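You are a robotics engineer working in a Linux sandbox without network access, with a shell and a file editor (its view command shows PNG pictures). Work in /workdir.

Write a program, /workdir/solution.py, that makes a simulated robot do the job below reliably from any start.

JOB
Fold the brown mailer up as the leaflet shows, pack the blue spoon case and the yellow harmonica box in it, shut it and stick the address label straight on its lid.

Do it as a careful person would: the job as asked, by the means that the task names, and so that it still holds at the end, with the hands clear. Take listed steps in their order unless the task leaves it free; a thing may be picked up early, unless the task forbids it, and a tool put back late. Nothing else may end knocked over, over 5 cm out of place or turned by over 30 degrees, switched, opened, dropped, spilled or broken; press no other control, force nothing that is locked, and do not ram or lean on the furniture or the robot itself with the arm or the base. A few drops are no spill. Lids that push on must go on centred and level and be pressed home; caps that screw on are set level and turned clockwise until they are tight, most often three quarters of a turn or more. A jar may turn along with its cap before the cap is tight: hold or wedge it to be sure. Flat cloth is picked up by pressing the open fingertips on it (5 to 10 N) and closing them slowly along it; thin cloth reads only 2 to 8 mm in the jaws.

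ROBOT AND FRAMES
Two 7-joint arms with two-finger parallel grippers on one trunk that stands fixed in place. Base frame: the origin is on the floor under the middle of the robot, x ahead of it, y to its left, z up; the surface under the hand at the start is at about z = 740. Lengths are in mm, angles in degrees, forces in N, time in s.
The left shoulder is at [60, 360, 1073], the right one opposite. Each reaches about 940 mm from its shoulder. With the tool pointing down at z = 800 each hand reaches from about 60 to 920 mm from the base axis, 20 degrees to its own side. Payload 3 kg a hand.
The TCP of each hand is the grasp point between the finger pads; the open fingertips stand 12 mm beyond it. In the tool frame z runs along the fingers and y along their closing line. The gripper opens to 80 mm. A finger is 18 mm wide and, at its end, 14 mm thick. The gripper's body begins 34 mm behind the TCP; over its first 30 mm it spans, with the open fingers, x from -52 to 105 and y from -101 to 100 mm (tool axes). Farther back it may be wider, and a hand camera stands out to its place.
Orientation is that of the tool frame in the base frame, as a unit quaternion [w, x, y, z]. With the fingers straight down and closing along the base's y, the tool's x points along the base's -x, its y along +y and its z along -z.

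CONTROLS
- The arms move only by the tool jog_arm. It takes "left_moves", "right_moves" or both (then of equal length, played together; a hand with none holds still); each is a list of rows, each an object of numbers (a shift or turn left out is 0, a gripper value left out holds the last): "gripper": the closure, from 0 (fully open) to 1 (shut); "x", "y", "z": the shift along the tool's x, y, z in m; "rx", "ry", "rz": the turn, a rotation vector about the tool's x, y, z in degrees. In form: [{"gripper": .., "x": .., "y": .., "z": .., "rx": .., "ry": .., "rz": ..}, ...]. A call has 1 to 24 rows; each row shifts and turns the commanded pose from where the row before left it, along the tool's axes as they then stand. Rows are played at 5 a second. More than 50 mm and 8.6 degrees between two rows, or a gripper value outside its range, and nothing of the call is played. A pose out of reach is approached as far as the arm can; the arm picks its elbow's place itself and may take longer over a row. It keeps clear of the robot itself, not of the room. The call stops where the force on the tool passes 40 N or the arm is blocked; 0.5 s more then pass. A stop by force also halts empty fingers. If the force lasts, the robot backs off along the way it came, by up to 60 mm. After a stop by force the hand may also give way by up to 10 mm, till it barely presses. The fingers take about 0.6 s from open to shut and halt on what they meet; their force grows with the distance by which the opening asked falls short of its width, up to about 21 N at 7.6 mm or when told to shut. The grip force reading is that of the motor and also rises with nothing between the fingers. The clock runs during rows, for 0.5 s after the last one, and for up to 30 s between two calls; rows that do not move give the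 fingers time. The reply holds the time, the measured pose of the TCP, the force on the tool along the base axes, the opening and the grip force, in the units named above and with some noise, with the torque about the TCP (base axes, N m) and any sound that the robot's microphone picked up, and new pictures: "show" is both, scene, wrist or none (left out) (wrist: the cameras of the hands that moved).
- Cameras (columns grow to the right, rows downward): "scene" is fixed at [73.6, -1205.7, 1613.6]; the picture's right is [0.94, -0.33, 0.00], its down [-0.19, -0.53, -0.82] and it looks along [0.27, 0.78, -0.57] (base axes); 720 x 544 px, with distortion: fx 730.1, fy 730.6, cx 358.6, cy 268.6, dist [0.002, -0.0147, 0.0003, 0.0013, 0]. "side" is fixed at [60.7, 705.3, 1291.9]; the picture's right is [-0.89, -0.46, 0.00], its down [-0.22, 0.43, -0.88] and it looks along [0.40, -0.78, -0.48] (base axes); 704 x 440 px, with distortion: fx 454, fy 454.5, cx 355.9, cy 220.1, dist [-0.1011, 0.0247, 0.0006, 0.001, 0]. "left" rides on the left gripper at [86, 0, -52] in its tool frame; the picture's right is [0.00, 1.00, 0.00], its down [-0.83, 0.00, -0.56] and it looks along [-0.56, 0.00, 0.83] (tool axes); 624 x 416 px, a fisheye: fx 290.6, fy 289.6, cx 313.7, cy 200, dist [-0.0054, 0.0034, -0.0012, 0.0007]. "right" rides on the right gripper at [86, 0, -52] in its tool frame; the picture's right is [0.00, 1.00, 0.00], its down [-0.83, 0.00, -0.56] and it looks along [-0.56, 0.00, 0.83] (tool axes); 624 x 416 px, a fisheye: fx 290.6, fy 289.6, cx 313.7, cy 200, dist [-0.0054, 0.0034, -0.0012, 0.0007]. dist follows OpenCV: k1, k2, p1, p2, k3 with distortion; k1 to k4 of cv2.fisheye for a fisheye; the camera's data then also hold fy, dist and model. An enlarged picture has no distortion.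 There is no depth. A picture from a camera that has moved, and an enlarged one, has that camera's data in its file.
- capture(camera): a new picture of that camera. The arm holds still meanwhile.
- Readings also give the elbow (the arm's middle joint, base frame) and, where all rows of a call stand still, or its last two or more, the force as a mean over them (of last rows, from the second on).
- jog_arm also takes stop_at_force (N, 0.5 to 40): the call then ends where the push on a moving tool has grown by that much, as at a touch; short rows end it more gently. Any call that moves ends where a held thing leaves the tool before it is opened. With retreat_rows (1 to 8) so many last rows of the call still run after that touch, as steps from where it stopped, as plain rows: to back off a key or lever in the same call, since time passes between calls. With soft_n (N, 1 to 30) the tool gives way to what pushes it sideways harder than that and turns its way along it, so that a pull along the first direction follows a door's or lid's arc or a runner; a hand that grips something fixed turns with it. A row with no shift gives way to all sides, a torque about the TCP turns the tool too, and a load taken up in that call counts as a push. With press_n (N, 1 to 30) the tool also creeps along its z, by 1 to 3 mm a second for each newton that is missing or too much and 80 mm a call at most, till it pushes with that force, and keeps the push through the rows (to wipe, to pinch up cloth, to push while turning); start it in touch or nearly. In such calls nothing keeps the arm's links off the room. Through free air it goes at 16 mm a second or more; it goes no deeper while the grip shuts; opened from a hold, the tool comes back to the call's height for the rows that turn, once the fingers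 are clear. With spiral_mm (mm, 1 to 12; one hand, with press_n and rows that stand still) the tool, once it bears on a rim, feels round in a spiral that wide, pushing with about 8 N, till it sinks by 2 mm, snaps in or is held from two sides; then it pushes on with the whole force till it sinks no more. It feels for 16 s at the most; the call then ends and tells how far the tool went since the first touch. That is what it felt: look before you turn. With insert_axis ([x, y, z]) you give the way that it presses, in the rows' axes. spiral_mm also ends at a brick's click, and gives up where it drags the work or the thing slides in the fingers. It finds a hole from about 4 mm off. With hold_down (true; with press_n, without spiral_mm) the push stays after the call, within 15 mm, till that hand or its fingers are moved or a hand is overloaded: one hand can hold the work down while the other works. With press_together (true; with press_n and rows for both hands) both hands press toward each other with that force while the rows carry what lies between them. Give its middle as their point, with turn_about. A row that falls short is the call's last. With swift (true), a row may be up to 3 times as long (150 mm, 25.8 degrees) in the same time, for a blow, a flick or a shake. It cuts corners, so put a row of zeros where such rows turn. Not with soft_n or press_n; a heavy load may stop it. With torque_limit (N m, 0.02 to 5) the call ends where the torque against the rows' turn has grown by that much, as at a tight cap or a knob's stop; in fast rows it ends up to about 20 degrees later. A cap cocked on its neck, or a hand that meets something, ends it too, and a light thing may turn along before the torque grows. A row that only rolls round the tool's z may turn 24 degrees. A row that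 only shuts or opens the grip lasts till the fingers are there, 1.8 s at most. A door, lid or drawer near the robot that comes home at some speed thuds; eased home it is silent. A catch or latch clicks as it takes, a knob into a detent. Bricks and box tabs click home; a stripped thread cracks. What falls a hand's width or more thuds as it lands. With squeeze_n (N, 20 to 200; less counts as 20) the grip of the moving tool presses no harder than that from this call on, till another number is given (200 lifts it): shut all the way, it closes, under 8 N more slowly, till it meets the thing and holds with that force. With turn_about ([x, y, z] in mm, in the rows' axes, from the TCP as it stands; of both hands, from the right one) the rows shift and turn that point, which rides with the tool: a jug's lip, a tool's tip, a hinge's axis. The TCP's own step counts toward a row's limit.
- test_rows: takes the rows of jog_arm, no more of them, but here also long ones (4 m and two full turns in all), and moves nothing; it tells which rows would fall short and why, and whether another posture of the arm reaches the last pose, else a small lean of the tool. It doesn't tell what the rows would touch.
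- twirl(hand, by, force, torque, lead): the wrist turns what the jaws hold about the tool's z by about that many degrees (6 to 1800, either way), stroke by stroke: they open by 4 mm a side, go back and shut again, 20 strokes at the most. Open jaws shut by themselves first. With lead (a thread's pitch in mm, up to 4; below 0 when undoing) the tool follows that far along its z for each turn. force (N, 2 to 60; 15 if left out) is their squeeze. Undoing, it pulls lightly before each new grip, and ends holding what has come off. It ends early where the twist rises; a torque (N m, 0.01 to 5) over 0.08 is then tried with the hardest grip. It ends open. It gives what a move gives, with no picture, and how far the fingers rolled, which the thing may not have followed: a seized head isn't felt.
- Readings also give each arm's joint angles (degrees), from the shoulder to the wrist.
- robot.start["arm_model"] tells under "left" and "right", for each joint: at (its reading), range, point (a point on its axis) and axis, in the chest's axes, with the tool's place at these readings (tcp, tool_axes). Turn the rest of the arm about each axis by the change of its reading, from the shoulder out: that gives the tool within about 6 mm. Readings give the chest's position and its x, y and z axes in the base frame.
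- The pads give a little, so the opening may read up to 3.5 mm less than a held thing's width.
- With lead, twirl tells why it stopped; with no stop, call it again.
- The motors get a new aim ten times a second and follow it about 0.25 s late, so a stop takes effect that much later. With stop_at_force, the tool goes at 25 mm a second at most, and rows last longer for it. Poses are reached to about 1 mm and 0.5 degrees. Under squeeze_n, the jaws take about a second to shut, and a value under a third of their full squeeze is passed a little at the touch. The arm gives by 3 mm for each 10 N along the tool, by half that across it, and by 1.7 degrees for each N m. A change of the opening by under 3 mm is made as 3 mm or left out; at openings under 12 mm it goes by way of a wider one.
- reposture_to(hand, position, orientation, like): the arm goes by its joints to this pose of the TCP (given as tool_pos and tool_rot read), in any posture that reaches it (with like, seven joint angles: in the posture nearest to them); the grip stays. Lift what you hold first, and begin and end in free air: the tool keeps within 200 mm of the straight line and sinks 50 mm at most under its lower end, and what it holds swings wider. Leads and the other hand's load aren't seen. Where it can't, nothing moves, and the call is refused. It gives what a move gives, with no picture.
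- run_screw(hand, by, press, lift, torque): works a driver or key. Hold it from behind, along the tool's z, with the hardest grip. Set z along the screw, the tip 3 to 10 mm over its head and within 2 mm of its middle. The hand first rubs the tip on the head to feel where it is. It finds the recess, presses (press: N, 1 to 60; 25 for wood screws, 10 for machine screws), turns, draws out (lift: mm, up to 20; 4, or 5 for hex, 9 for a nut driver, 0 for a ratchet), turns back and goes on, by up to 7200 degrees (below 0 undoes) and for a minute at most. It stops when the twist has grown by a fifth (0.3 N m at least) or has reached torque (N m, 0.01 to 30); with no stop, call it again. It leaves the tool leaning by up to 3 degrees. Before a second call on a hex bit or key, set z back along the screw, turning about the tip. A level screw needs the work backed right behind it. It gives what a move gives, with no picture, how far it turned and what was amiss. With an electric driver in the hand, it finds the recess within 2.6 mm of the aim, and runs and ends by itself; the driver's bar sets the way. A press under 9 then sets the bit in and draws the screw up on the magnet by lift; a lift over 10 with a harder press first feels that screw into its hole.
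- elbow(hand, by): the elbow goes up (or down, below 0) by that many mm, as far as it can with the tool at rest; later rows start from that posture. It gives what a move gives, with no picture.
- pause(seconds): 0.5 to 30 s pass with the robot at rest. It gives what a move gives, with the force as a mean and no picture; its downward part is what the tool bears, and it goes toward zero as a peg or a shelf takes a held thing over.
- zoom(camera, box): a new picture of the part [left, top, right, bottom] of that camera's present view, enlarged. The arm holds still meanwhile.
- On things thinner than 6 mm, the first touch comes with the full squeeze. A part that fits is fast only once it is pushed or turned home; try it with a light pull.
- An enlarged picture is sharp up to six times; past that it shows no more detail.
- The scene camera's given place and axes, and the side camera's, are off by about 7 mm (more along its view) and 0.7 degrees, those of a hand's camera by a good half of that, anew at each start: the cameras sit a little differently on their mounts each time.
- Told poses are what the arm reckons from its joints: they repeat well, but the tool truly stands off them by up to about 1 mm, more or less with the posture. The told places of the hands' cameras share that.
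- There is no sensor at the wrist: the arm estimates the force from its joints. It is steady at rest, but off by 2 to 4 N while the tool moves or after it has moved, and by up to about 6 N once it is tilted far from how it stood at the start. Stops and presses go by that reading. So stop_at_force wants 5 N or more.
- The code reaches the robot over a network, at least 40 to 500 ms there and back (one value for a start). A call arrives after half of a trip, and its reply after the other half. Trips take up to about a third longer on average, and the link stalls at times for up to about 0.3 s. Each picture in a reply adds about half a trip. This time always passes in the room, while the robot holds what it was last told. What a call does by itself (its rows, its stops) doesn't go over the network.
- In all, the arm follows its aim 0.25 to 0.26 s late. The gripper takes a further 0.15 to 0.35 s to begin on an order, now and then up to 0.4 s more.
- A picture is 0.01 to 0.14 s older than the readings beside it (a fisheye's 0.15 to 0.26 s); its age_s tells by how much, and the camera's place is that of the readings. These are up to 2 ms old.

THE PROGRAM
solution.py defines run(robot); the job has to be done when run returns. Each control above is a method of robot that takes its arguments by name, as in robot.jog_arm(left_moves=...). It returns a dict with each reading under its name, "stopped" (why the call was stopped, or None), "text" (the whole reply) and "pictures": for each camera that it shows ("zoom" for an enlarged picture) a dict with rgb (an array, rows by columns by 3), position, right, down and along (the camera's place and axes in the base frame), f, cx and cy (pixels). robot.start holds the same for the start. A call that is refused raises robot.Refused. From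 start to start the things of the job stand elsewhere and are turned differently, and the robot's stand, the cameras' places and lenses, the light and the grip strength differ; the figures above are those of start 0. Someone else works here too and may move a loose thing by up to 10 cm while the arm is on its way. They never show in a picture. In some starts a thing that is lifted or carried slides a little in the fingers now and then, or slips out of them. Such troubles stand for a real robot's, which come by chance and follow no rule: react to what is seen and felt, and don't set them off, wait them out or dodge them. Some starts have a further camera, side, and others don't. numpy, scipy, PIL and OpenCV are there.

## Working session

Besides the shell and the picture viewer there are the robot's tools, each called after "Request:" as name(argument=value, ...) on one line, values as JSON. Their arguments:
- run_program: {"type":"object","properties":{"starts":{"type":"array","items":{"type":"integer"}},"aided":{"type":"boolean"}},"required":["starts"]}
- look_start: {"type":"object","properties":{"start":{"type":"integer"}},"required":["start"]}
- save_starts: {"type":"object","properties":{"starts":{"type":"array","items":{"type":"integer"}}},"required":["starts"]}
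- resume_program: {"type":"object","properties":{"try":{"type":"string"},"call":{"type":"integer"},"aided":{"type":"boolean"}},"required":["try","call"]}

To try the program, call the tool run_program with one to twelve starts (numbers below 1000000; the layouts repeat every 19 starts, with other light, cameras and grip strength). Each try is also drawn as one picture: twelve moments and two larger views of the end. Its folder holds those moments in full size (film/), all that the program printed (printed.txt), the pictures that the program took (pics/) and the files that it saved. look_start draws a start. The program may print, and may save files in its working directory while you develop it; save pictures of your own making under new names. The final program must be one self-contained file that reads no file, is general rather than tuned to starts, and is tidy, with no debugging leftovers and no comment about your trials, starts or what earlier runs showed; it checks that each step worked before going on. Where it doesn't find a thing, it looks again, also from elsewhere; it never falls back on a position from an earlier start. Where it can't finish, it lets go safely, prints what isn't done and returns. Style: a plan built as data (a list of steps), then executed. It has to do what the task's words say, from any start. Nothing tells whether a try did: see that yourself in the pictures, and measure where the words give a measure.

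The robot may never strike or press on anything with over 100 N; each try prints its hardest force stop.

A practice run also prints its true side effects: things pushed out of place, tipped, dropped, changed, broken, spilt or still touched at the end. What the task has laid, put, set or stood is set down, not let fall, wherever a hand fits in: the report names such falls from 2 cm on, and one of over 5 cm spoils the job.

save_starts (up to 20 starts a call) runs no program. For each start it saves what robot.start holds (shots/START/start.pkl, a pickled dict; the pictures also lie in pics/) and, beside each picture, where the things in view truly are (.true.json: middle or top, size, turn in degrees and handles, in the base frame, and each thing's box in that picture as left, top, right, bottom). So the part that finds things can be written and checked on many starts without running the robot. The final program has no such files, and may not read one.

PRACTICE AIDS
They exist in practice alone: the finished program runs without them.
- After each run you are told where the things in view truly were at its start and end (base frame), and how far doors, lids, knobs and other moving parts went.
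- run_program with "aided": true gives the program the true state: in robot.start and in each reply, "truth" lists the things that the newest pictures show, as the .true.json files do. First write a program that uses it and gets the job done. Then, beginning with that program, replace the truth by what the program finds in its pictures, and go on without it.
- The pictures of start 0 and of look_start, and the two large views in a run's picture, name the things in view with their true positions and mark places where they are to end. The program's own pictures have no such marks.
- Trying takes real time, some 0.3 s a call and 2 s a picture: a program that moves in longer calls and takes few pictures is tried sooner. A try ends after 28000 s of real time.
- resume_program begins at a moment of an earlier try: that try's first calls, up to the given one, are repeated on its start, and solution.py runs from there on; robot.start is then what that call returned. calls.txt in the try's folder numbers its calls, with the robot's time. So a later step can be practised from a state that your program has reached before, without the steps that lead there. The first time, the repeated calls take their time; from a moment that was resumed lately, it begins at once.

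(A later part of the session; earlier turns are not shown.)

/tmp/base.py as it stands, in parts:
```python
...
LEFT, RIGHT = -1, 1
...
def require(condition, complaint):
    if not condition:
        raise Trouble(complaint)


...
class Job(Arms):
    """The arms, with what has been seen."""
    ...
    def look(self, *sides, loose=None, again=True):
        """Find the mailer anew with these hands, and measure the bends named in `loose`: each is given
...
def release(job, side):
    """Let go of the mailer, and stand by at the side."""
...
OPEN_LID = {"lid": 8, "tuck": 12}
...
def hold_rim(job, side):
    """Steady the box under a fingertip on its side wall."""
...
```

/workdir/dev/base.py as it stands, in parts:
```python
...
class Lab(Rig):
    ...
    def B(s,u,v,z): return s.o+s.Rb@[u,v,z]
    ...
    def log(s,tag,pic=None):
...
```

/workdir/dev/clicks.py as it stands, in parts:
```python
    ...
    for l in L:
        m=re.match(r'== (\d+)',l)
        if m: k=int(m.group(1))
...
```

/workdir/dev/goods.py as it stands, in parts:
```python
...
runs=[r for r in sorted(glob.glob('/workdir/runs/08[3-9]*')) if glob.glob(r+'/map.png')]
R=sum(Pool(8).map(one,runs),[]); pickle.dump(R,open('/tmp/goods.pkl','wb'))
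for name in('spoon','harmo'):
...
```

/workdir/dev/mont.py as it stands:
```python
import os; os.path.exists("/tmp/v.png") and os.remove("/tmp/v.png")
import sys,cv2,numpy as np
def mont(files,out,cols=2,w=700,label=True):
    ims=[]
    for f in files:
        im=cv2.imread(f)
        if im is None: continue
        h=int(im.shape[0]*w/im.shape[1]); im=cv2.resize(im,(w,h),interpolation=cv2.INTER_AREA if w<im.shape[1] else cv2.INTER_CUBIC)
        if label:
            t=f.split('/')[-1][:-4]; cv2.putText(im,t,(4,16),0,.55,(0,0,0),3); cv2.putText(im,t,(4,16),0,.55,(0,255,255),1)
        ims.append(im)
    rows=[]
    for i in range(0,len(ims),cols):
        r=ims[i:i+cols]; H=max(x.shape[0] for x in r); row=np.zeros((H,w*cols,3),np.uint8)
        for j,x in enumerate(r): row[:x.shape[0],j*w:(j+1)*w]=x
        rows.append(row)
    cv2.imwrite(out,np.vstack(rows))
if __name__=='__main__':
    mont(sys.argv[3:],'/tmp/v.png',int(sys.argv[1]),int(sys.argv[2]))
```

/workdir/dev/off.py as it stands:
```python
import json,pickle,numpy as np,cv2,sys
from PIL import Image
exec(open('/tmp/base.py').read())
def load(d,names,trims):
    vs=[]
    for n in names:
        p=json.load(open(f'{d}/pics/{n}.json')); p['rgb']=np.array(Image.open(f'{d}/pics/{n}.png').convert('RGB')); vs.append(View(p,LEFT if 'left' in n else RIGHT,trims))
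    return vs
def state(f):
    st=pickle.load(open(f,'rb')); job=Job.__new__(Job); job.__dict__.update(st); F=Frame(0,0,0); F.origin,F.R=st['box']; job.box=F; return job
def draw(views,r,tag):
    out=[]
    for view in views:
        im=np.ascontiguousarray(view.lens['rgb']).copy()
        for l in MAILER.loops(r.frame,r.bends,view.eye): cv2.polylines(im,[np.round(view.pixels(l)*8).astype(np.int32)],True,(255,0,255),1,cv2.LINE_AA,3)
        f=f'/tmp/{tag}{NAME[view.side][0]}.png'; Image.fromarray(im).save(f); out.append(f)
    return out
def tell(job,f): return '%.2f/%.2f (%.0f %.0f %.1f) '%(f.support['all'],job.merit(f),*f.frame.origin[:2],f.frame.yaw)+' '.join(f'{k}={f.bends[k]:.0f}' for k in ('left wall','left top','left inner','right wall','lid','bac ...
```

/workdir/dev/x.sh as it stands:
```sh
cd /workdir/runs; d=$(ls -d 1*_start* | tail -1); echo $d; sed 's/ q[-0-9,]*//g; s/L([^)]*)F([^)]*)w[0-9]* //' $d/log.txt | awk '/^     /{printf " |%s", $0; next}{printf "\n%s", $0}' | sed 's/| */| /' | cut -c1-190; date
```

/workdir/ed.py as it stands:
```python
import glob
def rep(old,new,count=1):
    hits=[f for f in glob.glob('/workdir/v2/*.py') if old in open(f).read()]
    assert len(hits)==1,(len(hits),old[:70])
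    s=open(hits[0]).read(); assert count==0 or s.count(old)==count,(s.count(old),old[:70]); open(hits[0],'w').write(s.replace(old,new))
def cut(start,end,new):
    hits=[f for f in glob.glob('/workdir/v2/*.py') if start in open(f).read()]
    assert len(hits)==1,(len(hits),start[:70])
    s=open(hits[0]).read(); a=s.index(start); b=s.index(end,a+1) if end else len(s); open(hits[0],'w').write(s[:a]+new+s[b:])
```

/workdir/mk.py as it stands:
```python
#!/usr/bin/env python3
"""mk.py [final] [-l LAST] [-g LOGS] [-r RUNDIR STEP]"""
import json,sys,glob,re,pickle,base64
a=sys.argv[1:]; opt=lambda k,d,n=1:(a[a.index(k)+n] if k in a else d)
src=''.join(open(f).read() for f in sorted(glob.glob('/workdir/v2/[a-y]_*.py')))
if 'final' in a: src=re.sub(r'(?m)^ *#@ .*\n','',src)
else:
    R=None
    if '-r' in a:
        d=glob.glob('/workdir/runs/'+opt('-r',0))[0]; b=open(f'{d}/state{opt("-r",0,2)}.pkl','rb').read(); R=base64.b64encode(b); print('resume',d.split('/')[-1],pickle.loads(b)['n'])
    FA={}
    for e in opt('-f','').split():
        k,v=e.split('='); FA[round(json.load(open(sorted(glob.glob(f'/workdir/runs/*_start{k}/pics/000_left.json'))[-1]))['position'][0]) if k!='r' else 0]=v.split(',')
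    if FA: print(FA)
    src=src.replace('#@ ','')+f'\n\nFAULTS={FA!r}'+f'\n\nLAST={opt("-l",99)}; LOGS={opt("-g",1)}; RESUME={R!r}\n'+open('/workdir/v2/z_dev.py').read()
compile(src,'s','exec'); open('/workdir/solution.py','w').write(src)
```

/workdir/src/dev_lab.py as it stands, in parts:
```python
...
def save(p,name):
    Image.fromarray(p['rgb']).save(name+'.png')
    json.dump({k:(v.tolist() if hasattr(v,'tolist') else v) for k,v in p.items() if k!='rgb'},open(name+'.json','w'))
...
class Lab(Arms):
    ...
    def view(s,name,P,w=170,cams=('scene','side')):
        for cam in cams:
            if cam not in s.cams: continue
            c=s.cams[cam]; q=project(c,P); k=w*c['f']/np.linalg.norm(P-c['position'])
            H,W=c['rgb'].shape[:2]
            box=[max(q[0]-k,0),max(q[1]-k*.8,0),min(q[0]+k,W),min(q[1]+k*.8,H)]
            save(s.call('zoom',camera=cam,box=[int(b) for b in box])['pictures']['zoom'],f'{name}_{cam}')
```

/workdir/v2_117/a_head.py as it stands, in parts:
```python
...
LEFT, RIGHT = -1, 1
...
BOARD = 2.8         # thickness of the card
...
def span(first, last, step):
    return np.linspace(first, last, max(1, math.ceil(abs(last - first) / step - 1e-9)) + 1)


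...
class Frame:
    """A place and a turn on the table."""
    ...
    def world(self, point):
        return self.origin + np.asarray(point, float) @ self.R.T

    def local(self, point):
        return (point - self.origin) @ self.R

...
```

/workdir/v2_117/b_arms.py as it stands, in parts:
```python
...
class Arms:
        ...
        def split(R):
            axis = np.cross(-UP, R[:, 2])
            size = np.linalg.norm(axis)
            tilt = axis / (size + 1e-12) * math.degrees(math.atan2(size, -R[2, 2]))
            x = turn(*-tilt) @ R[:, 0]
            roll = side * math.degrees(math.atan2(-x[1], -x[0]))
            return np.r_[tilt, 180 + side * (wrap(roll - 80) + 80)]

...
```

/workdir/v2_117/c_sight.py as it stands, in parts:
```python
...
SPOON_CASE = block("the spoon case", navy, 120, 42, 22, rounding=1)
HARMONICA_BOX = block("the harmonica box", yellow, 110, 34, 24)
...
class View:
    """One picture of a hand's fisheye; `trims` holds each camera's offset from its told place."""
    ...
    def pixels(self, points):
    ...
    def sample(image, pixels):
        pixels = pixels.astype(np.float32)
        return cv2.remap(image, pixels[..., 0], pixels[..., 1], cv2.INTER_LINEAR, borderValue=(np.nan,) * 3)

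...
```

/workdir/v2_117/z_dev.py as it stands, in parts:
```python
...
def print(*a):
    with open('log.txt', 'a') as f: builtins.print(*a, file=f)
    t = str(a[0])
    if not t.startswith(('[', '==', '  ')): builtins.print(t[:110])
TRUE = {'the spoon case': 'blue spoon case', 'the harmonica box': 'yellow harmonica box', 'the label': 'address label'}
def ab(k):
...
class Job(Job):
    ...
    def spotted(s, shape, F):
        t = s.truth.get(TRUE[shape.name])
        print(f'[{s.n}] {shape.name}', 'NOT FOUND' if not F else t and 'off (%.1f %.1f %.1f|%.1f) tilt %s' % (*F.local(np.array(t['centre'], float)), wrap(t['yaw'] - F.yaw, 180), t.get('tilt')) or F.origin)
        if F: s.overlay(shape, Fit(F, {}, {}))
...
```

View /tmp/v.png

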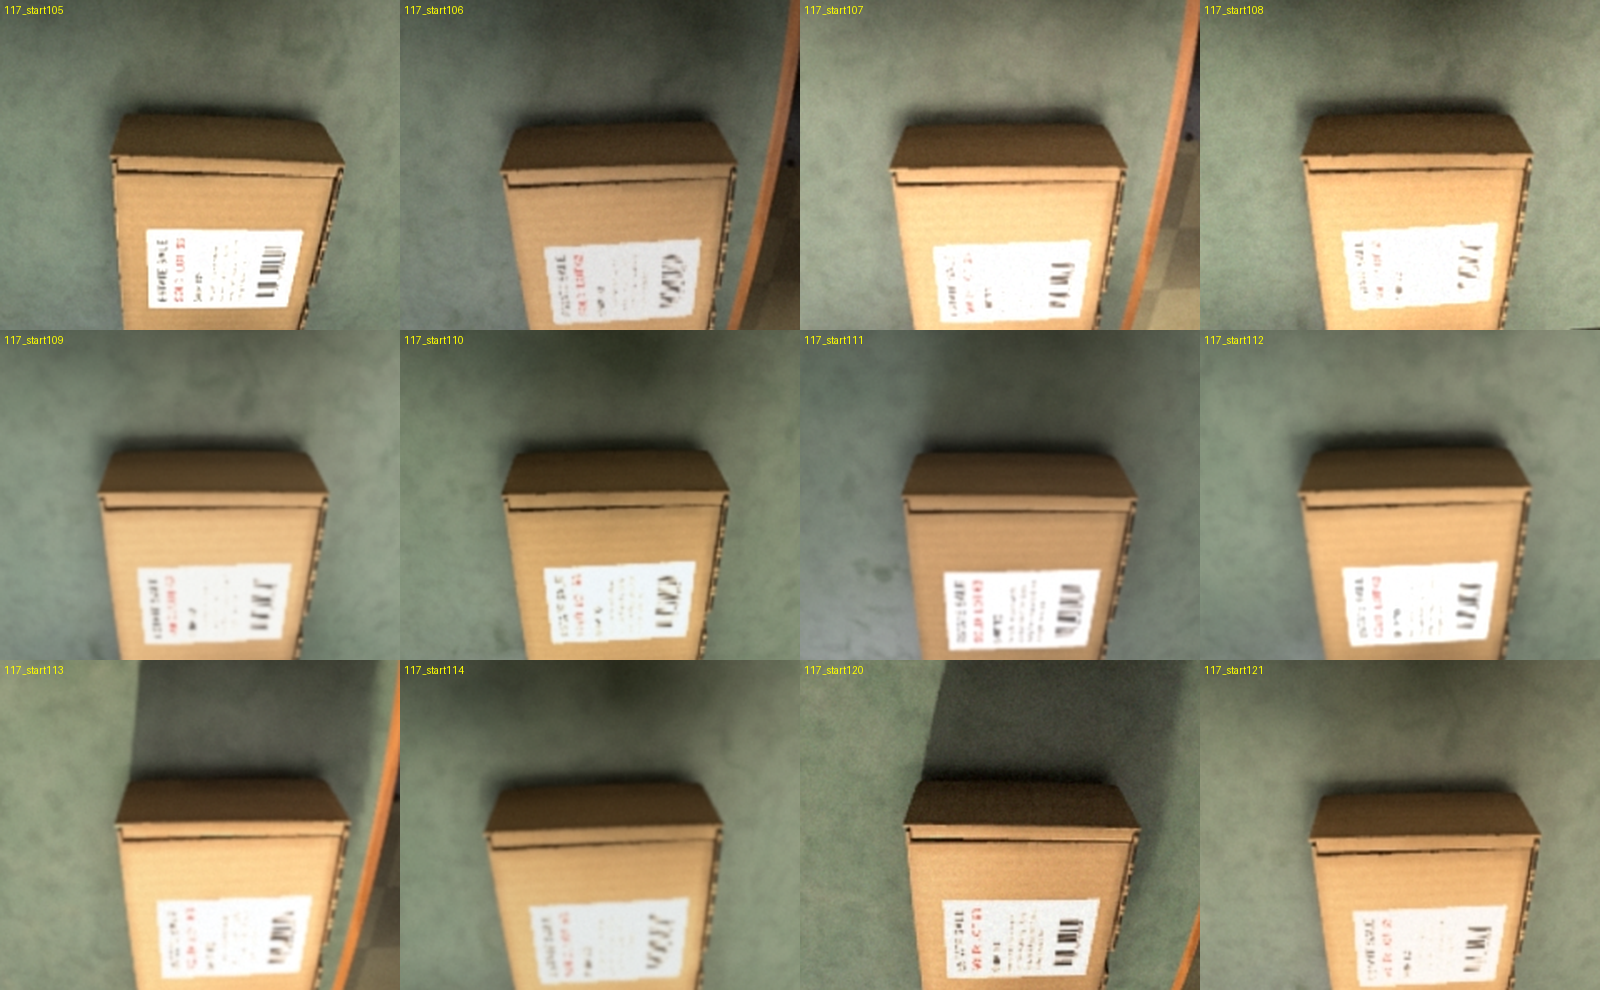

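```bash
cd /workdir; sed -n 48,72p runs/117_start107/calls.txt | tr '\n' ';'; echo; ls runs/117_start109/pics/*png | sed 's/.*pics.//;s/.png//' | tr '\n' ' '; echo; ls runs/117_start112/pics/*png | sed 's/.*pics.//;s/.png//' | tail -32 | tr '\n' ' '; ./mk.py -l 2 -g 0; cp dev/final_117.py /tmp/base.py
```

```text
48 73.6 s jog_arm;49 74.7 s jog_arm;50 78.3 s jog_arm;51 80.0 s jog_arm;52 80.9 s jog_arm;53 81.7 s jog_arm;54 82.5 s jog_arm;55 83.4 s jog_arm;56 84.2 s jog_arm;57 85.0 s jog_arm;58 85.9 s jog_arm;59 87.3 s jog_arm;60 88.8 s jog_arm;61 90.2 s jog_arm;62 92.1 s jog_arm;63 95.3 s jog_arm;64 96.6 s jog_arm;65 99.8 s jog_arm;66 104.7 s jog_arm;67 105.6 s reposture_to;68 106.7 s reposture_to;69 107.8 s pause;70 108.0 s capture;71 108.2 s capture;72 114.3 s jog_arm;
000_left 000_right 000_scene 000_side 003_left 004_right 011_left 012_right 016_left 017_right 023_left 024_right 043_left 044_right 088_left 089_right 100_right 116_right 141_left 142_right 151_right 166_right 177_left 192_left 195_left 206_right 210_right 242_right 253_left 257_left 266_left 267_right 275_left 278_left 310_left 316_left 341_left 342_right 362_left 363_right 367_left 368_right 376_left 379_left 395_left 403_left 406_left 410_left 428_left 429_right 449_right 470_left 471_right 475_left 476_right 479_right 489_left 493_left 509_left 510_right 528_left 529_right 
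302_left 303_right 322_left 323_right 326_left 327_right 337_left 340_left 357_left 365_left 368_left 371_left 382_left 383_right 386_left 387_right 394_left 398_left 417_left 418_right 437_right 459_left 460_right 463_left 464_right 467_right 477_left 481_left 497_left 498_right 516_left 517_right 
```

```bash
cd /workdir; cp dev/final_117.py solution.py; python3 dev/mont.py 3 520 runs/117_start109/pics/257_left.png runs/117_start109/pics/278_left.png runs/117_start109/pics/266_left.png runs/117_start112/pics/371_left.png runs/117_start112/pics/394_left.png runs/117_start112/pics/398_left.png
```

```text
(no output)
```

View /tmp/v.png

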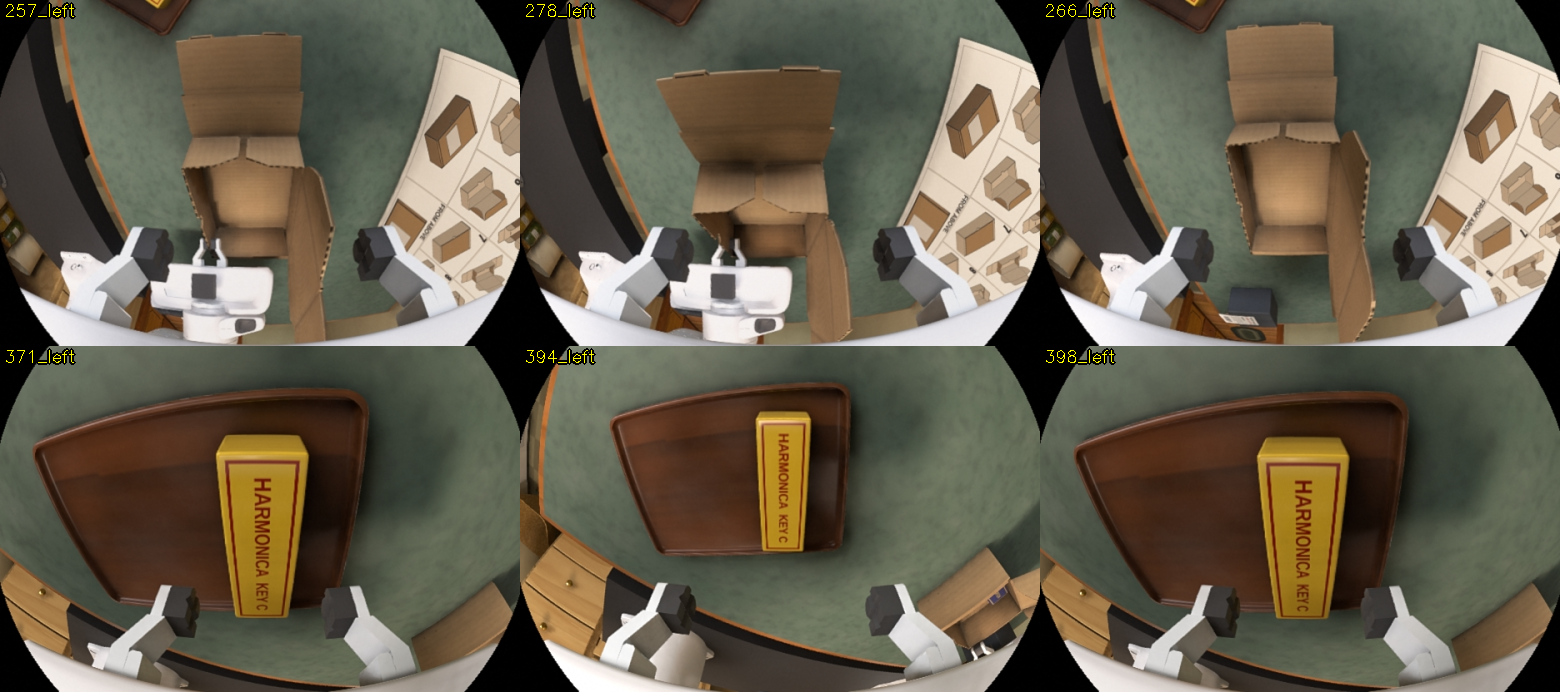

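```bash
cd /workdir; cat > /tmp/t.py <<'E'
exec(open('/workdir/dev/off.py').read())
import glob,re,os
out=[]
for lg in sorted(glob.glob('/workdir/runs/*_start*/log.txt')):
    d=os.path.dirname(lg)
    if int(os.path.basename(d)[:3])<89: continue
    step=-1; seen=set()
    for l in open(lg):
        m=re.match(r'== (\d+)',l)
        if m: step=int(m.group(1))
        m=re.match(r'\[(\d+)\] look',l)
        if m and step in (12,13,14,15) and step not in seen:
            seen.add(step); B=pickle.load(open(f'{d}/fit{int(m.group(1)):03d}.pkl','rb'))
            box=Frame(0,0,0); box.origin,box.R=B['frame']; v=[View(x,s,B['trims']) for x,s in B['views'] if s==LEFT]
            if not v: continue
            v=v[0]; uu,vv=np.meshgrid(span(-100,100,2),span(-64,64,2))
            im=v.sample(v.rgb,v.pixels(box.world(np.dstack([uu,vv,0*uu+25.8]))))
            T=[box.local(np.array(B['truth'][n]['centre'],float)) for n in ('blue spoon case','yellow harmonica box')]
            out.append((d[-11:],step,im,T,(v.lens,B['trims'],B['frame'])))
pickle.dump(out,open('/tmp/goods.pkl','wb')); print(len(out),len({o[0] for o in out}))
ims=[np.uint8(np.nan_to_num(o[2])[::-1]) for o in out][:192]; ims+=[0*ims[0]]*(-len(ims)%16)
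Image.fromarray(np.concatenate([np.concatenate(ims[i:i+16],1) for i in range(0,len(ims),16)],0)).save('/tmp/v.png')
E
python3 /tmp/t.py
```

```text
185 47
```

View /tmp/v.png

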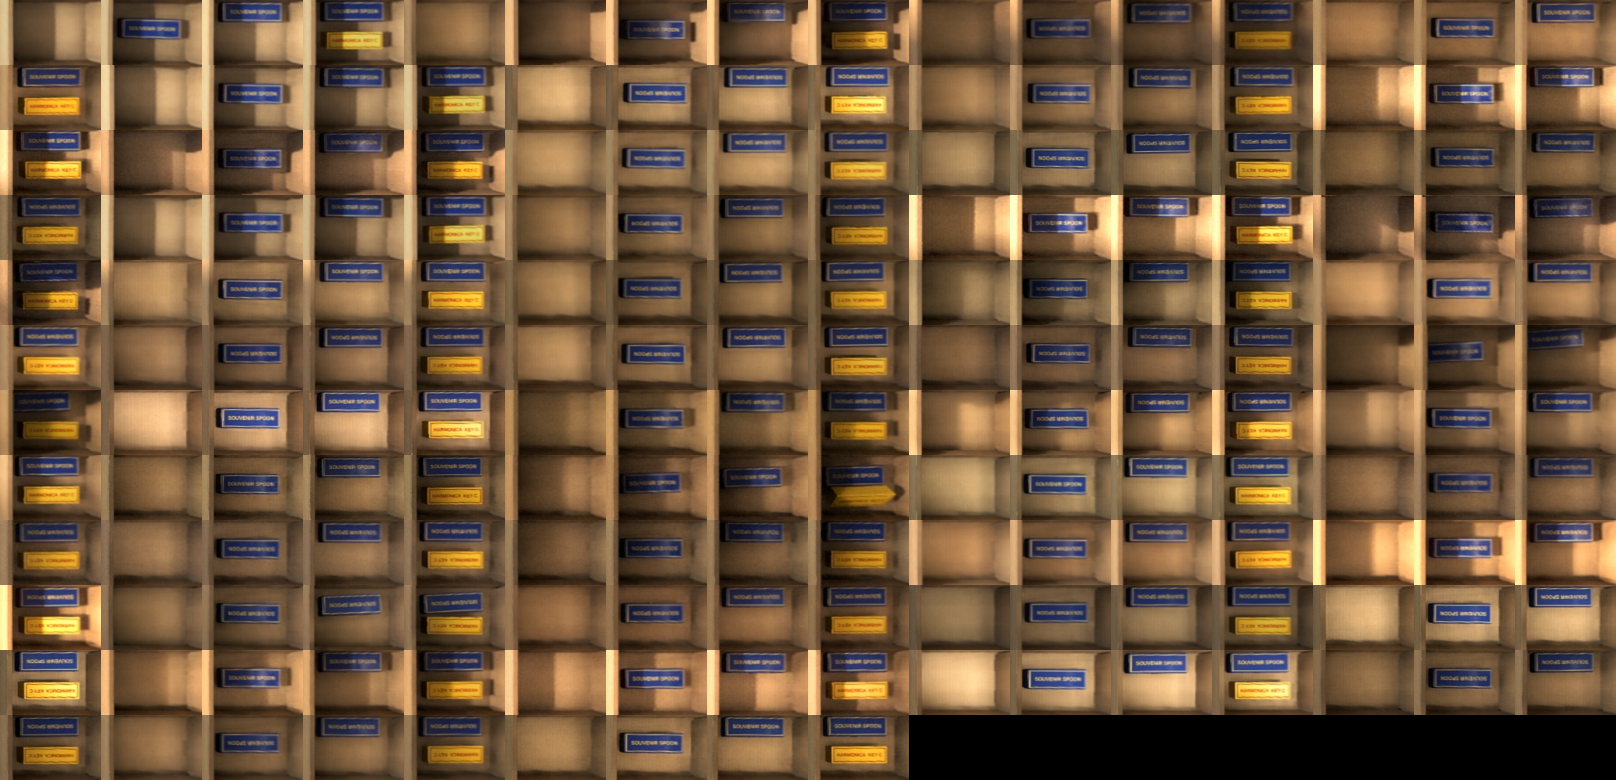

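```bash
cd /workdir; cat > /tmp/t3.py <<'E'
exec(open('/workdir/dev/off.py').read())
out=pickle.load(open('/tmp/goods.pkl','rb'))
def cells(view,box,shape,sign,thr):
    points=np.dstack(np.meshgrid(span(-80,80,2),span(-60,60,2),[BOARD+shape.height]))
    _,green,blue=cv2.split(view.sample(view.rgb,view.pixels(box.world(points)))+4)
    chill=np.log(blue/green); m=sign*(chill-np.nanmedian(chill))>thr
    m=cv2.morphologyEx(np.uint8(m),cv2.MORPH_OPEN,np.ones((2,2),np.uint8))>0
    return points[m]
for thr in (0.2,0.3,0.4):
  for shape,sign,first,k in ((SPOON_CASE,1,13,0),(HARMONICA_BOX,-1,15,1)):
    A={True:[],False:[]};E=[]
    for d,step,im,T,(lens,trims,fr) in out:
        box=Frame(0,0,0); box.origin,box.R=fr; p=cells(View(lens,LEFT,trims),box,shape,sign,thr)
        A[step>=first].append(len(p))
        if step>=first and len(p): E.append(np.mean(np.percentile(p[:,1],[10,90]))-T[k][1])
        if thr==.3 and k==0 and step==14 and T[0][1]<38: print('   ',d,T[0].round(), np.percentile(p[:,1],[2,10,50,90]))
    print(thr,shape.name,'absent max',sorted(A[False])[-4:],'present min',sorted(A[True])[:4],'err',np.percentile(E,[0,5,50,95,100]).round(1))
E
python3 /tmp/t3.py
```

```text
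0.2 the spoon case absent max [0, 0, 0, 0] present min [1084, 1132, 1136, 1137] err [-1.3 -0.9  0.8  3.   4.5]
0.2 the harmonica box absent max [231, 242, 264, 286] present min [1008, 1177, 1259, 1261] err [-12.6 -11.7   0.    1.6   1.7]
    093_start74 [-8. 21. 14.] [ 2.  6. 20. 38.]
    096_start82 [-2. 26. 14.] [ 8. 12. 28. 44.]
0.3 the spoon case absent max [0, 0, 0, 0] present min [954, 957, 959, 976] err [-1.3 -0.9  1.   3.4  5.5]
0.3 the harmonica box absent max [83, 87, 90, 101] present min [774, 853, 1014, 1096] err [-12.3 -10.3   1.3   2.6   3.1]
0.4 the spoon case absent max [0, 0, 0, 0] present min [736, 737, 741, 747] err [-1.  -0.1  1.6  3.5  5.5]
0.4 the harmonica box absent max [24, 26, 26, 30] present min [527, 599, 682, 756] err [-8.8  1.1  2.6  3.6  4.2]
```

```bash
cd /workdir; for r in 093_start74 096_start82 105_start82; do echo "### $r"; sed 's/ q[-0-9,]*//g' runs/$r/log.txt | awk '/^== 13 /{f=1} /^== 15 /{f=0} f' | cut -c1-170 | head -16; done; diff <(sed -n '/^def push_back/,/^# ---/p' v2_096/f_pack.py) <(sed -n '/^def push_back/,/^# ---/p' v2/f_pack.py)
```

```text
### 093_start74
== 13 push it to the back (call 313, 554 s) 
[317] look    sup 0.73/0.73 moved(7 0|-1.4) lid~-66 tuck~59 | box(-3 0 1|-0|0) 
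[326] pushed  L(-0 7 31)F(2 -2 2)w0 R(101 -43 81)F(-2 -2 23)w0 box(-3 21 4|-1|2) 
[327] up      L(-0 1 112)F(1 -1 -1)w0 R(101 -43 81)F(-2 -2 22)w0 box(-3 20 1|-1|0) 
[327] the spoon case off (-9.3 41.1 14.0|0.8) tilt 0
== 14 pack the harmonica box (call 327, 575 s) 
[330] look    sup 0.69/0.69 moved(-1 20|-0.9) lid~-67 tuck~57 | box(-2 -0 1|-0|0) 
      the harmonica box at [431.4 373.7 745. ] supports 0.94 0.09
[338] the harmonica box off (2.0 0.1 12.0|-0.4) tilt 0
      close support 0.98 [-1.  -0.1 -0.2]
[341] the harmonica box off (3.1 0.2 12.2|-0.4) tilt 0
[344] got     L(-382 -62 30)F(-1 -0 -1)w33 R(100 -43 82)F(-4 -5 24)w0 box(-2 -0 1|-0|0) 
[349] down    L(2 -16 44)F(-4 -10 30)w35 R(100 -43 82)F(-5 -4 24)w0 box(-1 2 1|-0|0) 
[352] put     L(1 -17 112)F(1 2 -2)w39 R(100 -42 82)F(-5 -5 24)w0 box(-1 2 1|-0|0) 
[352] the harmonica box off (-1.1 -18.2 23.0|1.7) tilt 41
### 096_start82
== 13 push it to the back (call 310, 632 s) 
[314] look    sup 0.80/0.80 moved(1 1|0.3) lid~-67 tuck~61 | box(-1 1 1|-1|0) 
[318] pushed  L(-1 7 31)F(-0 -2 1)w0 R(102 -45 74)F(1 1 0)w0 box(-7 16 4|-5|2) 
[319] up      L(-1 0 111)F(1 1 -3)w0 R(102 -45 74)F(1 1 -0)w0 box(-7 16 1|-5|0) 
[319] the spoon case off (-5.3 41.0 14.0|-2.6) tilt 0
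== 14 pack the harmonica box (call 319, 649 s) 
[322] look    sup 0.77/0.77 moved(-6 15|-4.7) lid~-67 tuck~59 | box(-1 1 1|0|0) 
      the harmonica box at [551.5 431.9 745. ] supports 0.94 0.18
[329] the harmonica box off (1.1 0.5 12.0|0.2) tilt 0
      close support 0.98 [-0.4 -0.2 -0.4]
[332] the harmonica box off (1.4 0.7 12.4|0.3) tilt 0
[335] got     L(-431 37 30)F(-1 -1 -1)w33 R(103 -44 76)F(1 -1 9)w0 box(-1 1 1|0|0) 
[340] down    L(-1 -18 37)F(-4 -8 17)w33 R(104 -44 76)F(1 1 7)w0 box(-1 1 1|0|0) 
[343] put     L(-1 -18 111)F(-3 0 -3)w39 R(104 -44 76)F(1 1 7)w0 box(-2 -1 1|1|0) 
[343] the harmonica box off (-1.6 -18.0 15.0|0.1) tilt 0
### 105_start82
```

```bash
cd /workdir; python3 - <<'E'
from ed import rep
rep('''def pack(job, shape, v):
    """Set one of the goods down on the box's floor, at v."""
    if job.holds[RIGHT] != "rim":
        release(job, RIGHT)
    job.look(loose=OPEN_LID)
    hold_rim(job, RIGHT)
''','''def packed_at(job, shape):
    """The v at which the last picture shows one of the goods in the box, or None.
    The spoon case is bluer than the card, and the harmonica box less blue."""
    view, points = job.views[0], np.dstack(np.meshgrid(span(-80, 80, 2), span(-60, 60, 2), BOARD + shape.height))
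    _, green, blue = cv2.split(view.sample(view.rgb, view.pixels(job.box.world(points))) + 4)
    chill = np.log(blue / green) * (1 if shape is SPOON_CASE else -1)
    found = points[chill > np.nanmedian(chill) + 0.4]
    return np.percentile(found[:, 1], (10, 90)).mean() if len(found) > 300 else None


def pack(job, shape, v):
    """Set one of the goods down on the box's floor, at v."""
    if packed_at(job, shape) is not None:
        return
    hold_rim(job, RIGHT)
''')
rep('''    #@ job.log('put'); job.spotted(shape, job.box)
''','''    #@ job.log('put'); job.spotted(shape, job.box)
    job.look(loose=OPEN_LID)
    require(packed_at(job, shape) is not None, f"{shape.name} does not lie in the box")
''')
rep('''    end = v - shape.width / 2 - 13
    job.look(loose=OPEN_LID)
''','''    end = v - shape.width / 2 - 13
''')
rep('''    #@ job.log('up'); job.spotted(shape, job.box)
''','''    #@ job.log('up'); job.spotted(shape, job.box)
    job.look(loose=OPEN_LID)
    require((packed_at(job, shape) or 0) > v - 6, f"{shape.name} does not lie at the back")
''')
E
./mk.py final; cp solution.py /tmp/base.py; cat > /tmp/t3.py <<'E'
exec(open('/tmp/base.py').read().replace("    return np.percentile(found[:, 1], (10, 90))","    N.append(len(found))\n    return np.percentile(found[:, 1], (10, 90))"))
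import pickle
out=pickle.load(open('/tmp/goods.pkl','rb'))
for shape,first,k in ((SPOON_CASE,13,0),(HARMONICA_BOX,15,1)):
    A={True:[],False:[]};E=[]
    for d,step,im,T,(lens,trims,fr) in out:
        job=Job.__new__(Job); job.box=Frame(0,0,0); job.box.origin,job.box.R=fr; job.views=[View(lens,LEFT,trims)]; N=[]
        v=packed_at(job,shape); A[step>=first].append(N[0]); assert (v is not None)==(step>=first),(d,step)
        if step==14 and k==0: E.append(round(v))
    print(shape.name,'absent max',sorted(A[False])[-4:],'present min',sorted(A[True])[:4],sorted(E))
E
python3 /tmp/t3.py
python3 - <<'E'
import ast,re
src=open('/workdir/solution.py').read(); t=ast.parse(src)
names=[n.name for n in ast.walk(t) if isinstance(n,(ast.FunctionDef,ast.ClassDef))]+[x.id for n in t.body if isinstance(n,ast.Assign) for x in ast.walk(n.targets[0]) if isinstance(x,ast.Name)]+[a.asname or a.name for n in t.body if isinstance(n,(ast.Import,ast.ImportFrom)) for a in n.names]
print('used once:',[n for n in names if len(re.findall(r'\b'+n+r'\b',src))<2])
for f in ast.walk(t):
    if isinstance(f,ast.FunctionDef):
        st={x.id for x in ast.walk(f) if isinstance(x,ast.Name) and isinstance(x.ctx,ast.Store)}|{a.arg for a in f.args.args}; ld={x.id for x in ast.walk(f) if isinstance(x,ast.Name) and isinstance(x.ctx,ast.Load)}
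        if st-ld-{'_','self'}: print(f.name,st-ld-{'_','self'})
print([l for l in src.split('\n') if re.search(r'#@|truth|open\(|pickle|start \d|trial',l)])
E
```

```text
the spoon case absent max [0, 0, 0, 0] present min [768, 788, 788, 793] [20, 26, 38, 39, 39, 39, 39, 39, 40, 40, 40, 40, 40, 40, 40, 40, 40, 40, 40, 40, 40, 40, 40, 40, 40, 40, 40, 40, 41, 41, 41, 41, 41, 41, 41, 41, 41, 41, 41, 41, 42, 42, 42, 42, 42, 43]
the harmonica box absent max [31, 32, 34, 34] present min [570, 645, 753, 783] []
used once: ['run']
brown {'blue'}
yellow {'red'}
white {'red', 'green'}
[]
```

```bash
cd /workdir; ls; wc -l solution.py; diff <(cat solution.py) dev/final_117.py | head -150
```

```text
b.sh
dev
ed.py
mk.py
pics
rect_leaf.py
runs
shots
solution.py
src
start0
summ.py
v2
v2_089
v2_093
v2_096
v2_106
v2_117
1549 solution.py
1256,1265d1255
< def packed_at(job, shape):
<     """The v at which the last picture shows one of the goods in the box, or None.
<     The spoon case is bluer than the card, and the harmonica box less blue."""
<     view, points = job.views[0], np.dstack(np.meshgrid(span(-80, 80, 2), span(-60, 60, 2), BOARD + shape.height))
<     _, green, blue = cv2.split(view.sample(view.rgb, view.pixels(job.box.world(points))) + 4)
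<     chill = np.log(blue / green) * (1 if shape is SPOON_CASE else -1)
<     found = points[chill > np.nanmedian(chill) + 0.4]
<     return np.percentile(found[:, 1], (10, 90)).mean() if len(found) > 300 else None
< 
< 
1268,1269c1258,1260
<     if packed_at(job, shape) is not None:
<         return
---
>     if job.holds[RIGHT] != "rim":
>         release(job, RIGHT)
>     job.look(loose=OPEN_LID)
1292,1293d1282
<     job.look(loose=OPEN_LID)
<     require(packed_at(job, shape) is not None, f"{shape.name} does not lie in the box")
1301a1291
>     job.look(loose=OPEN_LID)
1308,1309d1297
<     job.look(loose=OPEN_LID)
<     require((packed_at(job, shape) or 0) > v - 6, f"{shape.name} does not lie at the back")
```

Request:
run_program(starts=[115,116,117,118,119,122,123,139,140,125,132,131])

```text
start 115: the program ran to its end; ended at 876 s after 453 calls; force stops 0; side effects: none; picture: runs/118_start115/film.png
truly, at the start (base frame, mm): brown mailer middle [467.0, -89.0, 741.0], turned -38.0 degrees; blue spoon case middle [525.0, 376.0, 756.0], turned 158.0 degrees; brown mailer inside top [470.0, -86.0, 743.0], turned -38.0 degrees; yellow harmonica box middle [489.0, 296.0, 757.0], turned 151.0 degrees; address label middle [418.0, -453.0, 815.0], turned -110.0 degrees; brown mailer left lid wing middle [492.0, 128.0, 741.0], turned to 0.0 degrees (shut 90.0, open 0.0); brown mailer tuck flap middle [635.0, 127.0, 741.0], turned to -0.0 degrees (shut 90.0, open 0.0); brown mailer lid middle [581.0, 57.0, 741.0], turned to 0.0 degrees (shut 90.0, open 0.0); brown mailer left back ear middle [422.0, 62.0, 741.0], turned to 0.0 degrees (shut 90.0, open 0.0); sold tray middle [507.0, 336.0, 745.0], turned 155.0 degrees; brown mailer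 back wall middle [525.0, -15.0, 741.0], turned to -0.0 degrees (shut 90.0, open 0.0); brown mailer right wall top middle [599.0, -191.0, 741.0], turned to 0.0 degrees (shut 90.0, open 0.0); brown mailer right inner wall middle [624.0, -211.0, 741.0], turned to 0.0 degrees (shut 90.0, open 0.0); brown mailer right outer wall middle [573.0, -171.0, 741.0], turned to 0.0 degrees (shut 90.0, open 0.0); brown mailer right front ear middle [513.0, -241.0, 741.0], turned to -0.0 degrees (shut 90.0, open 0.0); brown mailer right lid wing middle [672.0, -11.0, 741.0], turned to 0.0 degrees (shut 90.0, open 0.0)
truly, at the end (base frame, mm): brown mailer middle [476.0, 11.0, 741.0], turned -93.0 degrees; blue spoon case middle [515.0, 7.0, 754.0], turned 87.0 degrees; brown mailer inside top [480.0, 11.0, 743.0], turned -93.0 degrees; yellow harmonica box middle [453.0, 9.0, 755.0], turned 89.0 degrees; address label middle [472.0, -10.0, 800.0], turned -91.0 degrees; brown mailer left wall top middle [481.0, 111.0, 801.0], turned to 84.0 degrees (shut 90.0, open 0.0); brown mailer right wall top middle [471.0, -89.0, 801.0], turned to 88.2 degrees (shut 90.0, open 0.0); brown mailer left lid wing middle [481.0, 102.0, 776.0], turned to 91.8 degrees (shut 90.0, open 0.0); brown mailer right lid wing middle [472.0, -80.0, 776.0], turned to 90.8 degrees (shut 90.0, open 0.0); brown mailer left outer wall middle [481.0, 115.0, 771.0], turned to 89.6 degrees (shut 90.0, open 0.0); brown mailer left inner wall middle [481.0, 107.0, 772.0], turned to 95.3 degrees (shut 90.0, open 0.0); brown mailer right outer wall middle [471.0, -92.0, 771.0], turned to 89.5 degrees (shut 90.0, open 0.0); brown mailer right inner wall middle [471.0, -85.0, 772.0], turned to 91.1 degrees (shut 90.0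, open 0.0); brown mailer right back ear middle [506.0, -91.0, 769.0], turned to 89.6 degrees (shut 90.0, open 0.0); brown mailer left back ear middle [516.0, 109.0, 769.0], turned to 89.6 degrees (shut 90.0, open 0.0); brown mailer left front ear middle [445.0, 113.0, 770.0], turned to 89.6 degrees (shut 90.0, open 0.0)
truly, parts that move: brown mailer left lid wing turns from 90 (shut) to 0 (open) degrees: 0 at the start, -1.5 to 160.3 on the way, 91.8 at the end; brown mailer tuck flap turns from 90 (shut) to 0 (open) degrees: -0 at the start, -0 to 113.5 on the way, 88 at the end; brown mailer lid turns from 90 (shut) to 0 (open) degrees: 0 at the start, -111.3 to 91.5 on the way, 91.5 at the end; brown mailer left back ear turns from 90 (shut) to 0 (open) degrees: 0 at the start, 0 to 154.6 on the way, 89.6 at the end; brown mailer back wall turns from 90 (shut) to 0 (open) degrees: -0 at the start, -0 to 106.5 on the way, 90.6 at the end; brown mailer right wall top turns from 90 (shut) to 0 (open) degrees: 0 at the start, 0 to 98.8 on the way, 88.2 at the end; brown mailer right inner wall turns from 90 (shut) to 0 (open) degrees: 0 at the start, 0 to 109.2 on the way, 91.1 at the end; brown mailer right outer wall turns from 90 (shut) to 0 (open) degrees: 0 at the start, 0 to 90.4 on the way, 89.5 at the end
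push it to the back: the spoon case does not lie at the back
The mailer is folded, packed, shut and labelled.

start 116: the program ran to its end; ended at 814 s after 455 calls; force stops 0; side effects: none; picture: runs/118_start116/film.png
truly, at the start (base frame, mm): brown mailer middle [379.0, -101.0, 741.0], turned -88.0 degrees; blue spoon case middle [537.0, 272.0, 756.0], turned 67.0 degrees; brown mailer inside top [383.0, -101.0, 743.0], turned -88.0 degrees; yellow harmonica box middle [458.0, 311.0, 757.0], turned 60.0 degrees; address label middle [393.0, -478.0, 815.0], turned -58.0 degrees; brown mailer right back ear middle [476.0, -226.0, 741.0], turned to 0.0 degrees (shut 90.0, open 0.0); brown mailer right lid wing middle [570.0, -208.0, 741.0], turned to 0.0 degrees (shut 90.0, open 0.0); sold tray middle [497.0, 292.0, 745.0], turned 64.0 degrees; brown mailer left lid wing middle [562.0, 19.0, 741.0], turned to 0.0 degrees (shut 90.0, open 0.0); brown mailer right wall top middle [385.0, -267.0, 741.0], turned to 0.0 degrees (shut 90.0, open 0.0); brown mailer right outer wall middle [384.0, -234.0, 741.0], turned to 0.0 degrees (shut 90.0, open 0.0); brown mailer right inner wall middle [386.0, -299.0, 741.0], turned to 0.0 degrees (shut 90.0, open 0.0); label feeder middle [423.0, -459.0, 777.0], turned -58.0 degrees; brown mailer back wall middle [473.0, -98.0, 741.0], turned to -0.0 degrees (shut 90.0, open 0.0); brown mailer lid middle [564.0, -95.0, 741.0], turned to 0.0 degrees (shut 90.0, open 0.0); brown mailer left back ear middle [467.0, 31.0, 741.0], turned to 0.0 degrees (shut 90.0, open 0.0)
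truly, at the end (base frame, mm): brown mailer middle [466.0, -18.0, 741.0], turned -88.0 degrees; blue spoon case middle [506.0, -13.0, 754.0], turned 92.0 degrees; brown mailer inside top [470.0, -18.0, 743.0], turned -88.0 degrees; yellow harmonica box middle [448.0, -19.0, 755.0], turned 92.0 degrees; address label middle [464.0, -39.0, 800.0], turned -87.0 degrees; brown mailer right wall top middle [470.0, -118.0, 801.0], turned to 86.9 degrees (shut 90.0, open 0.0); brown mailer left wall top middle [463.0, 82.0, 801.0], turned to 87.4 degrees (shut 90.0, open 0.0); brown mailer right lid wing middle [469.0, -109.0, 776.0], turned to 90.8 degrees (shut 90.0, open 0.0); brown mailer left lid wing middle [463.0, 74.0, 776.0], turned to 90.5 degrees (shut 90.0, open 0.0); brown mailer right outer wall middle [470.0, -121.0, 771.0], turned to 89.5 degrees (shut 90.0, open 0.0); brown mailer left outer wall middle [463.0, 86.0, 771.0], turned to 89.5 degrees (shut 90.0, open 0.0); brown mailer right inner wall middle [469.0, -114.0, 772.0], turned to 92.4 degrees (shut 90.0, open 0.0); brown mailer left inner wall middle [463.0, 79.0, 772.0], turned to 91.9 degrees (shut 90.0, open 0.0); brown mailer left back ear middle [498.0, 83.0, 769.0], turned to 89.6 degrees (shut 90.0, open 0.0); brown mailer right back ear middle [505.0, -117.0, 769.0], turned to 89.6 degrees (shut 90.0, open 0.0); brown mailer right front ear middle [434.0, -119.0, 770.0], turned to 89.6 degrees (shut 90.0, open 0.0)
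truly, parts that move: brown mailer right back ear turns from 90 (shut) to 0 (open) degrees: 0 at the start, 0 to 156 on the way, 89.6 at the end; brown mailer right lid wing turns from 90 (shut) to 0 (open) degrees: 0 at the start, -1.5 to 159.5 on the way, 90.8 at the end; brown mailer left lid wing turns from 90 (shut) to 0 (open) degrees: 0 at the start, -1.5 to 159.4 on the way, 90.5 at the end; brown mailer right wall top turns from 90 (shut) to 0 (open) degrees: 0 at the start, 0 to 99.5 on the way, 86.9 at the end; brown mailer right outer wall turns from 90 (shut) to 0 (open) degrees: 0 at the start, 0 to 90.4 on the way, 89.5 at the end; brown mailer right inner wall turns from 90 (shut) to 0 (open) degrees: 0 at the start, 0 to 110.2 on the way, 92.4 at the end; brown mailer back wall turns from 90 (shut) to 0 (open) degrees: -0 at the start, -0 to 106.6 on the way, 90.6 at the end; brown mailer lid turns from 90 (shut) to 0 (open) degrees: 0 at the start, -110.8 to 91.5 on the way, 91.5 at the end
The mailer is folded, packed, shut and labelled.

start 117: the program ran to its end; ended at 1037 s after 494 calls; force stops 0; side effects: none; picture: runs/118_start117/film.png
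truly, at the start (base frame, mm): brown mailer middle [431.0, 33.0, 741.0], turned -118.0 degrees; blue spoon case middle [530.0, 390.0, 756.0], turned 94.0 degrees; brown mailer inside top [434.0, 31.0, 743.0], turned -118.0 degrees; yellow harmonica box middle [442.0, 388.0, 757.0], turned 87.0 degrees; address label middle [354.0, -429.0, 815.0], turned -58.0 degrees; sold tray middle [486.0, 389.0, 745.0], turned 91.0 degrees; brown mailer right back ear middle [452.0, -124.0, 741.0], turned to 0.0 degrees (shut 90.0, open 0.0); brown mailer right lid wing middle [543.0, -155.0, 741.0], turned to 0.0 degrees (shut 90.0, open 0.0); brown mailer left inner wall middle [523.0, 208.0, 741.0], turned to 0.0 degrees (shut 90.0, open 0.0); brown mailer back wall middle [513.0, -11.0, 741.0], turned to -0.0 degrees (shut 90.0, open 0.0); brown mailer lid middle [595.0, -54.0, 741.0], turned to 0.0 degrees (shut 90.0, open 0.0); brown mailer right outer wall middle [369.0, -85.0, 741.0], turned to 0.0 degrees (shut 90.0, open 0.0); brown mailer right wall top middle [353.0, -114.0, 741.0], turned to 0.0 degrees (shut 90.0, open 0.0); brown mailer right inner wall middle [338.0, -143.0, 741.0], turned to 0.0 degrees (shut 90.0, open 0.0); brown mailer left wall top middle [508.0, 179.0, 741.0], turned to 0.0 degrees (shut 90.0, open 0.0); brown mailer tuck flap middle [673.0, -95.0, 741.0], turned to -0.0 degrees (shut 90.0, open 0.0)
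truly, at the end (base frame, mm): brown mailer middle [461.0, 1.0, 741.0], turned -89.0 degrees; blue spoon case middle [502.0, 2.0, 754.0], turned 91.0 degrees; brown mailer inside top [465.0, 1.0, 743.0], turned -89.0 degrees; yellow harmonica box middle [443.0, 2.0, 755.0], turned 92.0 degrees; address label middle [459.0, -17.0, 800.0], turned -89.0 degrees; brown mailer right wall top middle [463.0, -99.0, 801.0], turned to 88.6 degrees (shut 90.0, open 0.0); brown mailer left wall top middle [460.0, 102.0, 801.0], turned to 88.6 degrees (shut 90.0, open 0.0); brown mailer right lid wing middle [463.0, -89.0, 776.0], turned to 93.0 degrees (shut 90.0, open 0.0); brown mailer left lid wing middle [460.0, 92.0, 776.0], turned to 92.4 degrees (shut 90.0, open 0.0); brown mailer right outer wall middle [463.0, -102.0, 771.0], turned to 89.5 degrees (shut 90.0, open 0.0); brown mailer left outer wall middle [460.0, 105.0, 771.0], turned to 89.5 degrees (shut 90.0, open 0.0); brown mailer right inner wall middle [463.0, -95.0, 772.0], turned to 90.7 degrees (shut 90.0, open 0.0); brown mailer left inner wall middle [460.0, 98.0, 772.0], turned to 90.7 degrees (shut 90.0, open 0.0); brown mailer left back ear middle [495.0, 102.0, 769.0], turned to 89.6 degrees (shut 90.0, open 0.0); brown mailer right back ear middle [498.0, -98.0, 769.0], turned to 89.6 degrees (shut 90.0, open 0.0); brown mailer right front ear middle [428.0, -99.0, 770.0], turned to 89.6 degrees (shut 90.0, open 0.0)
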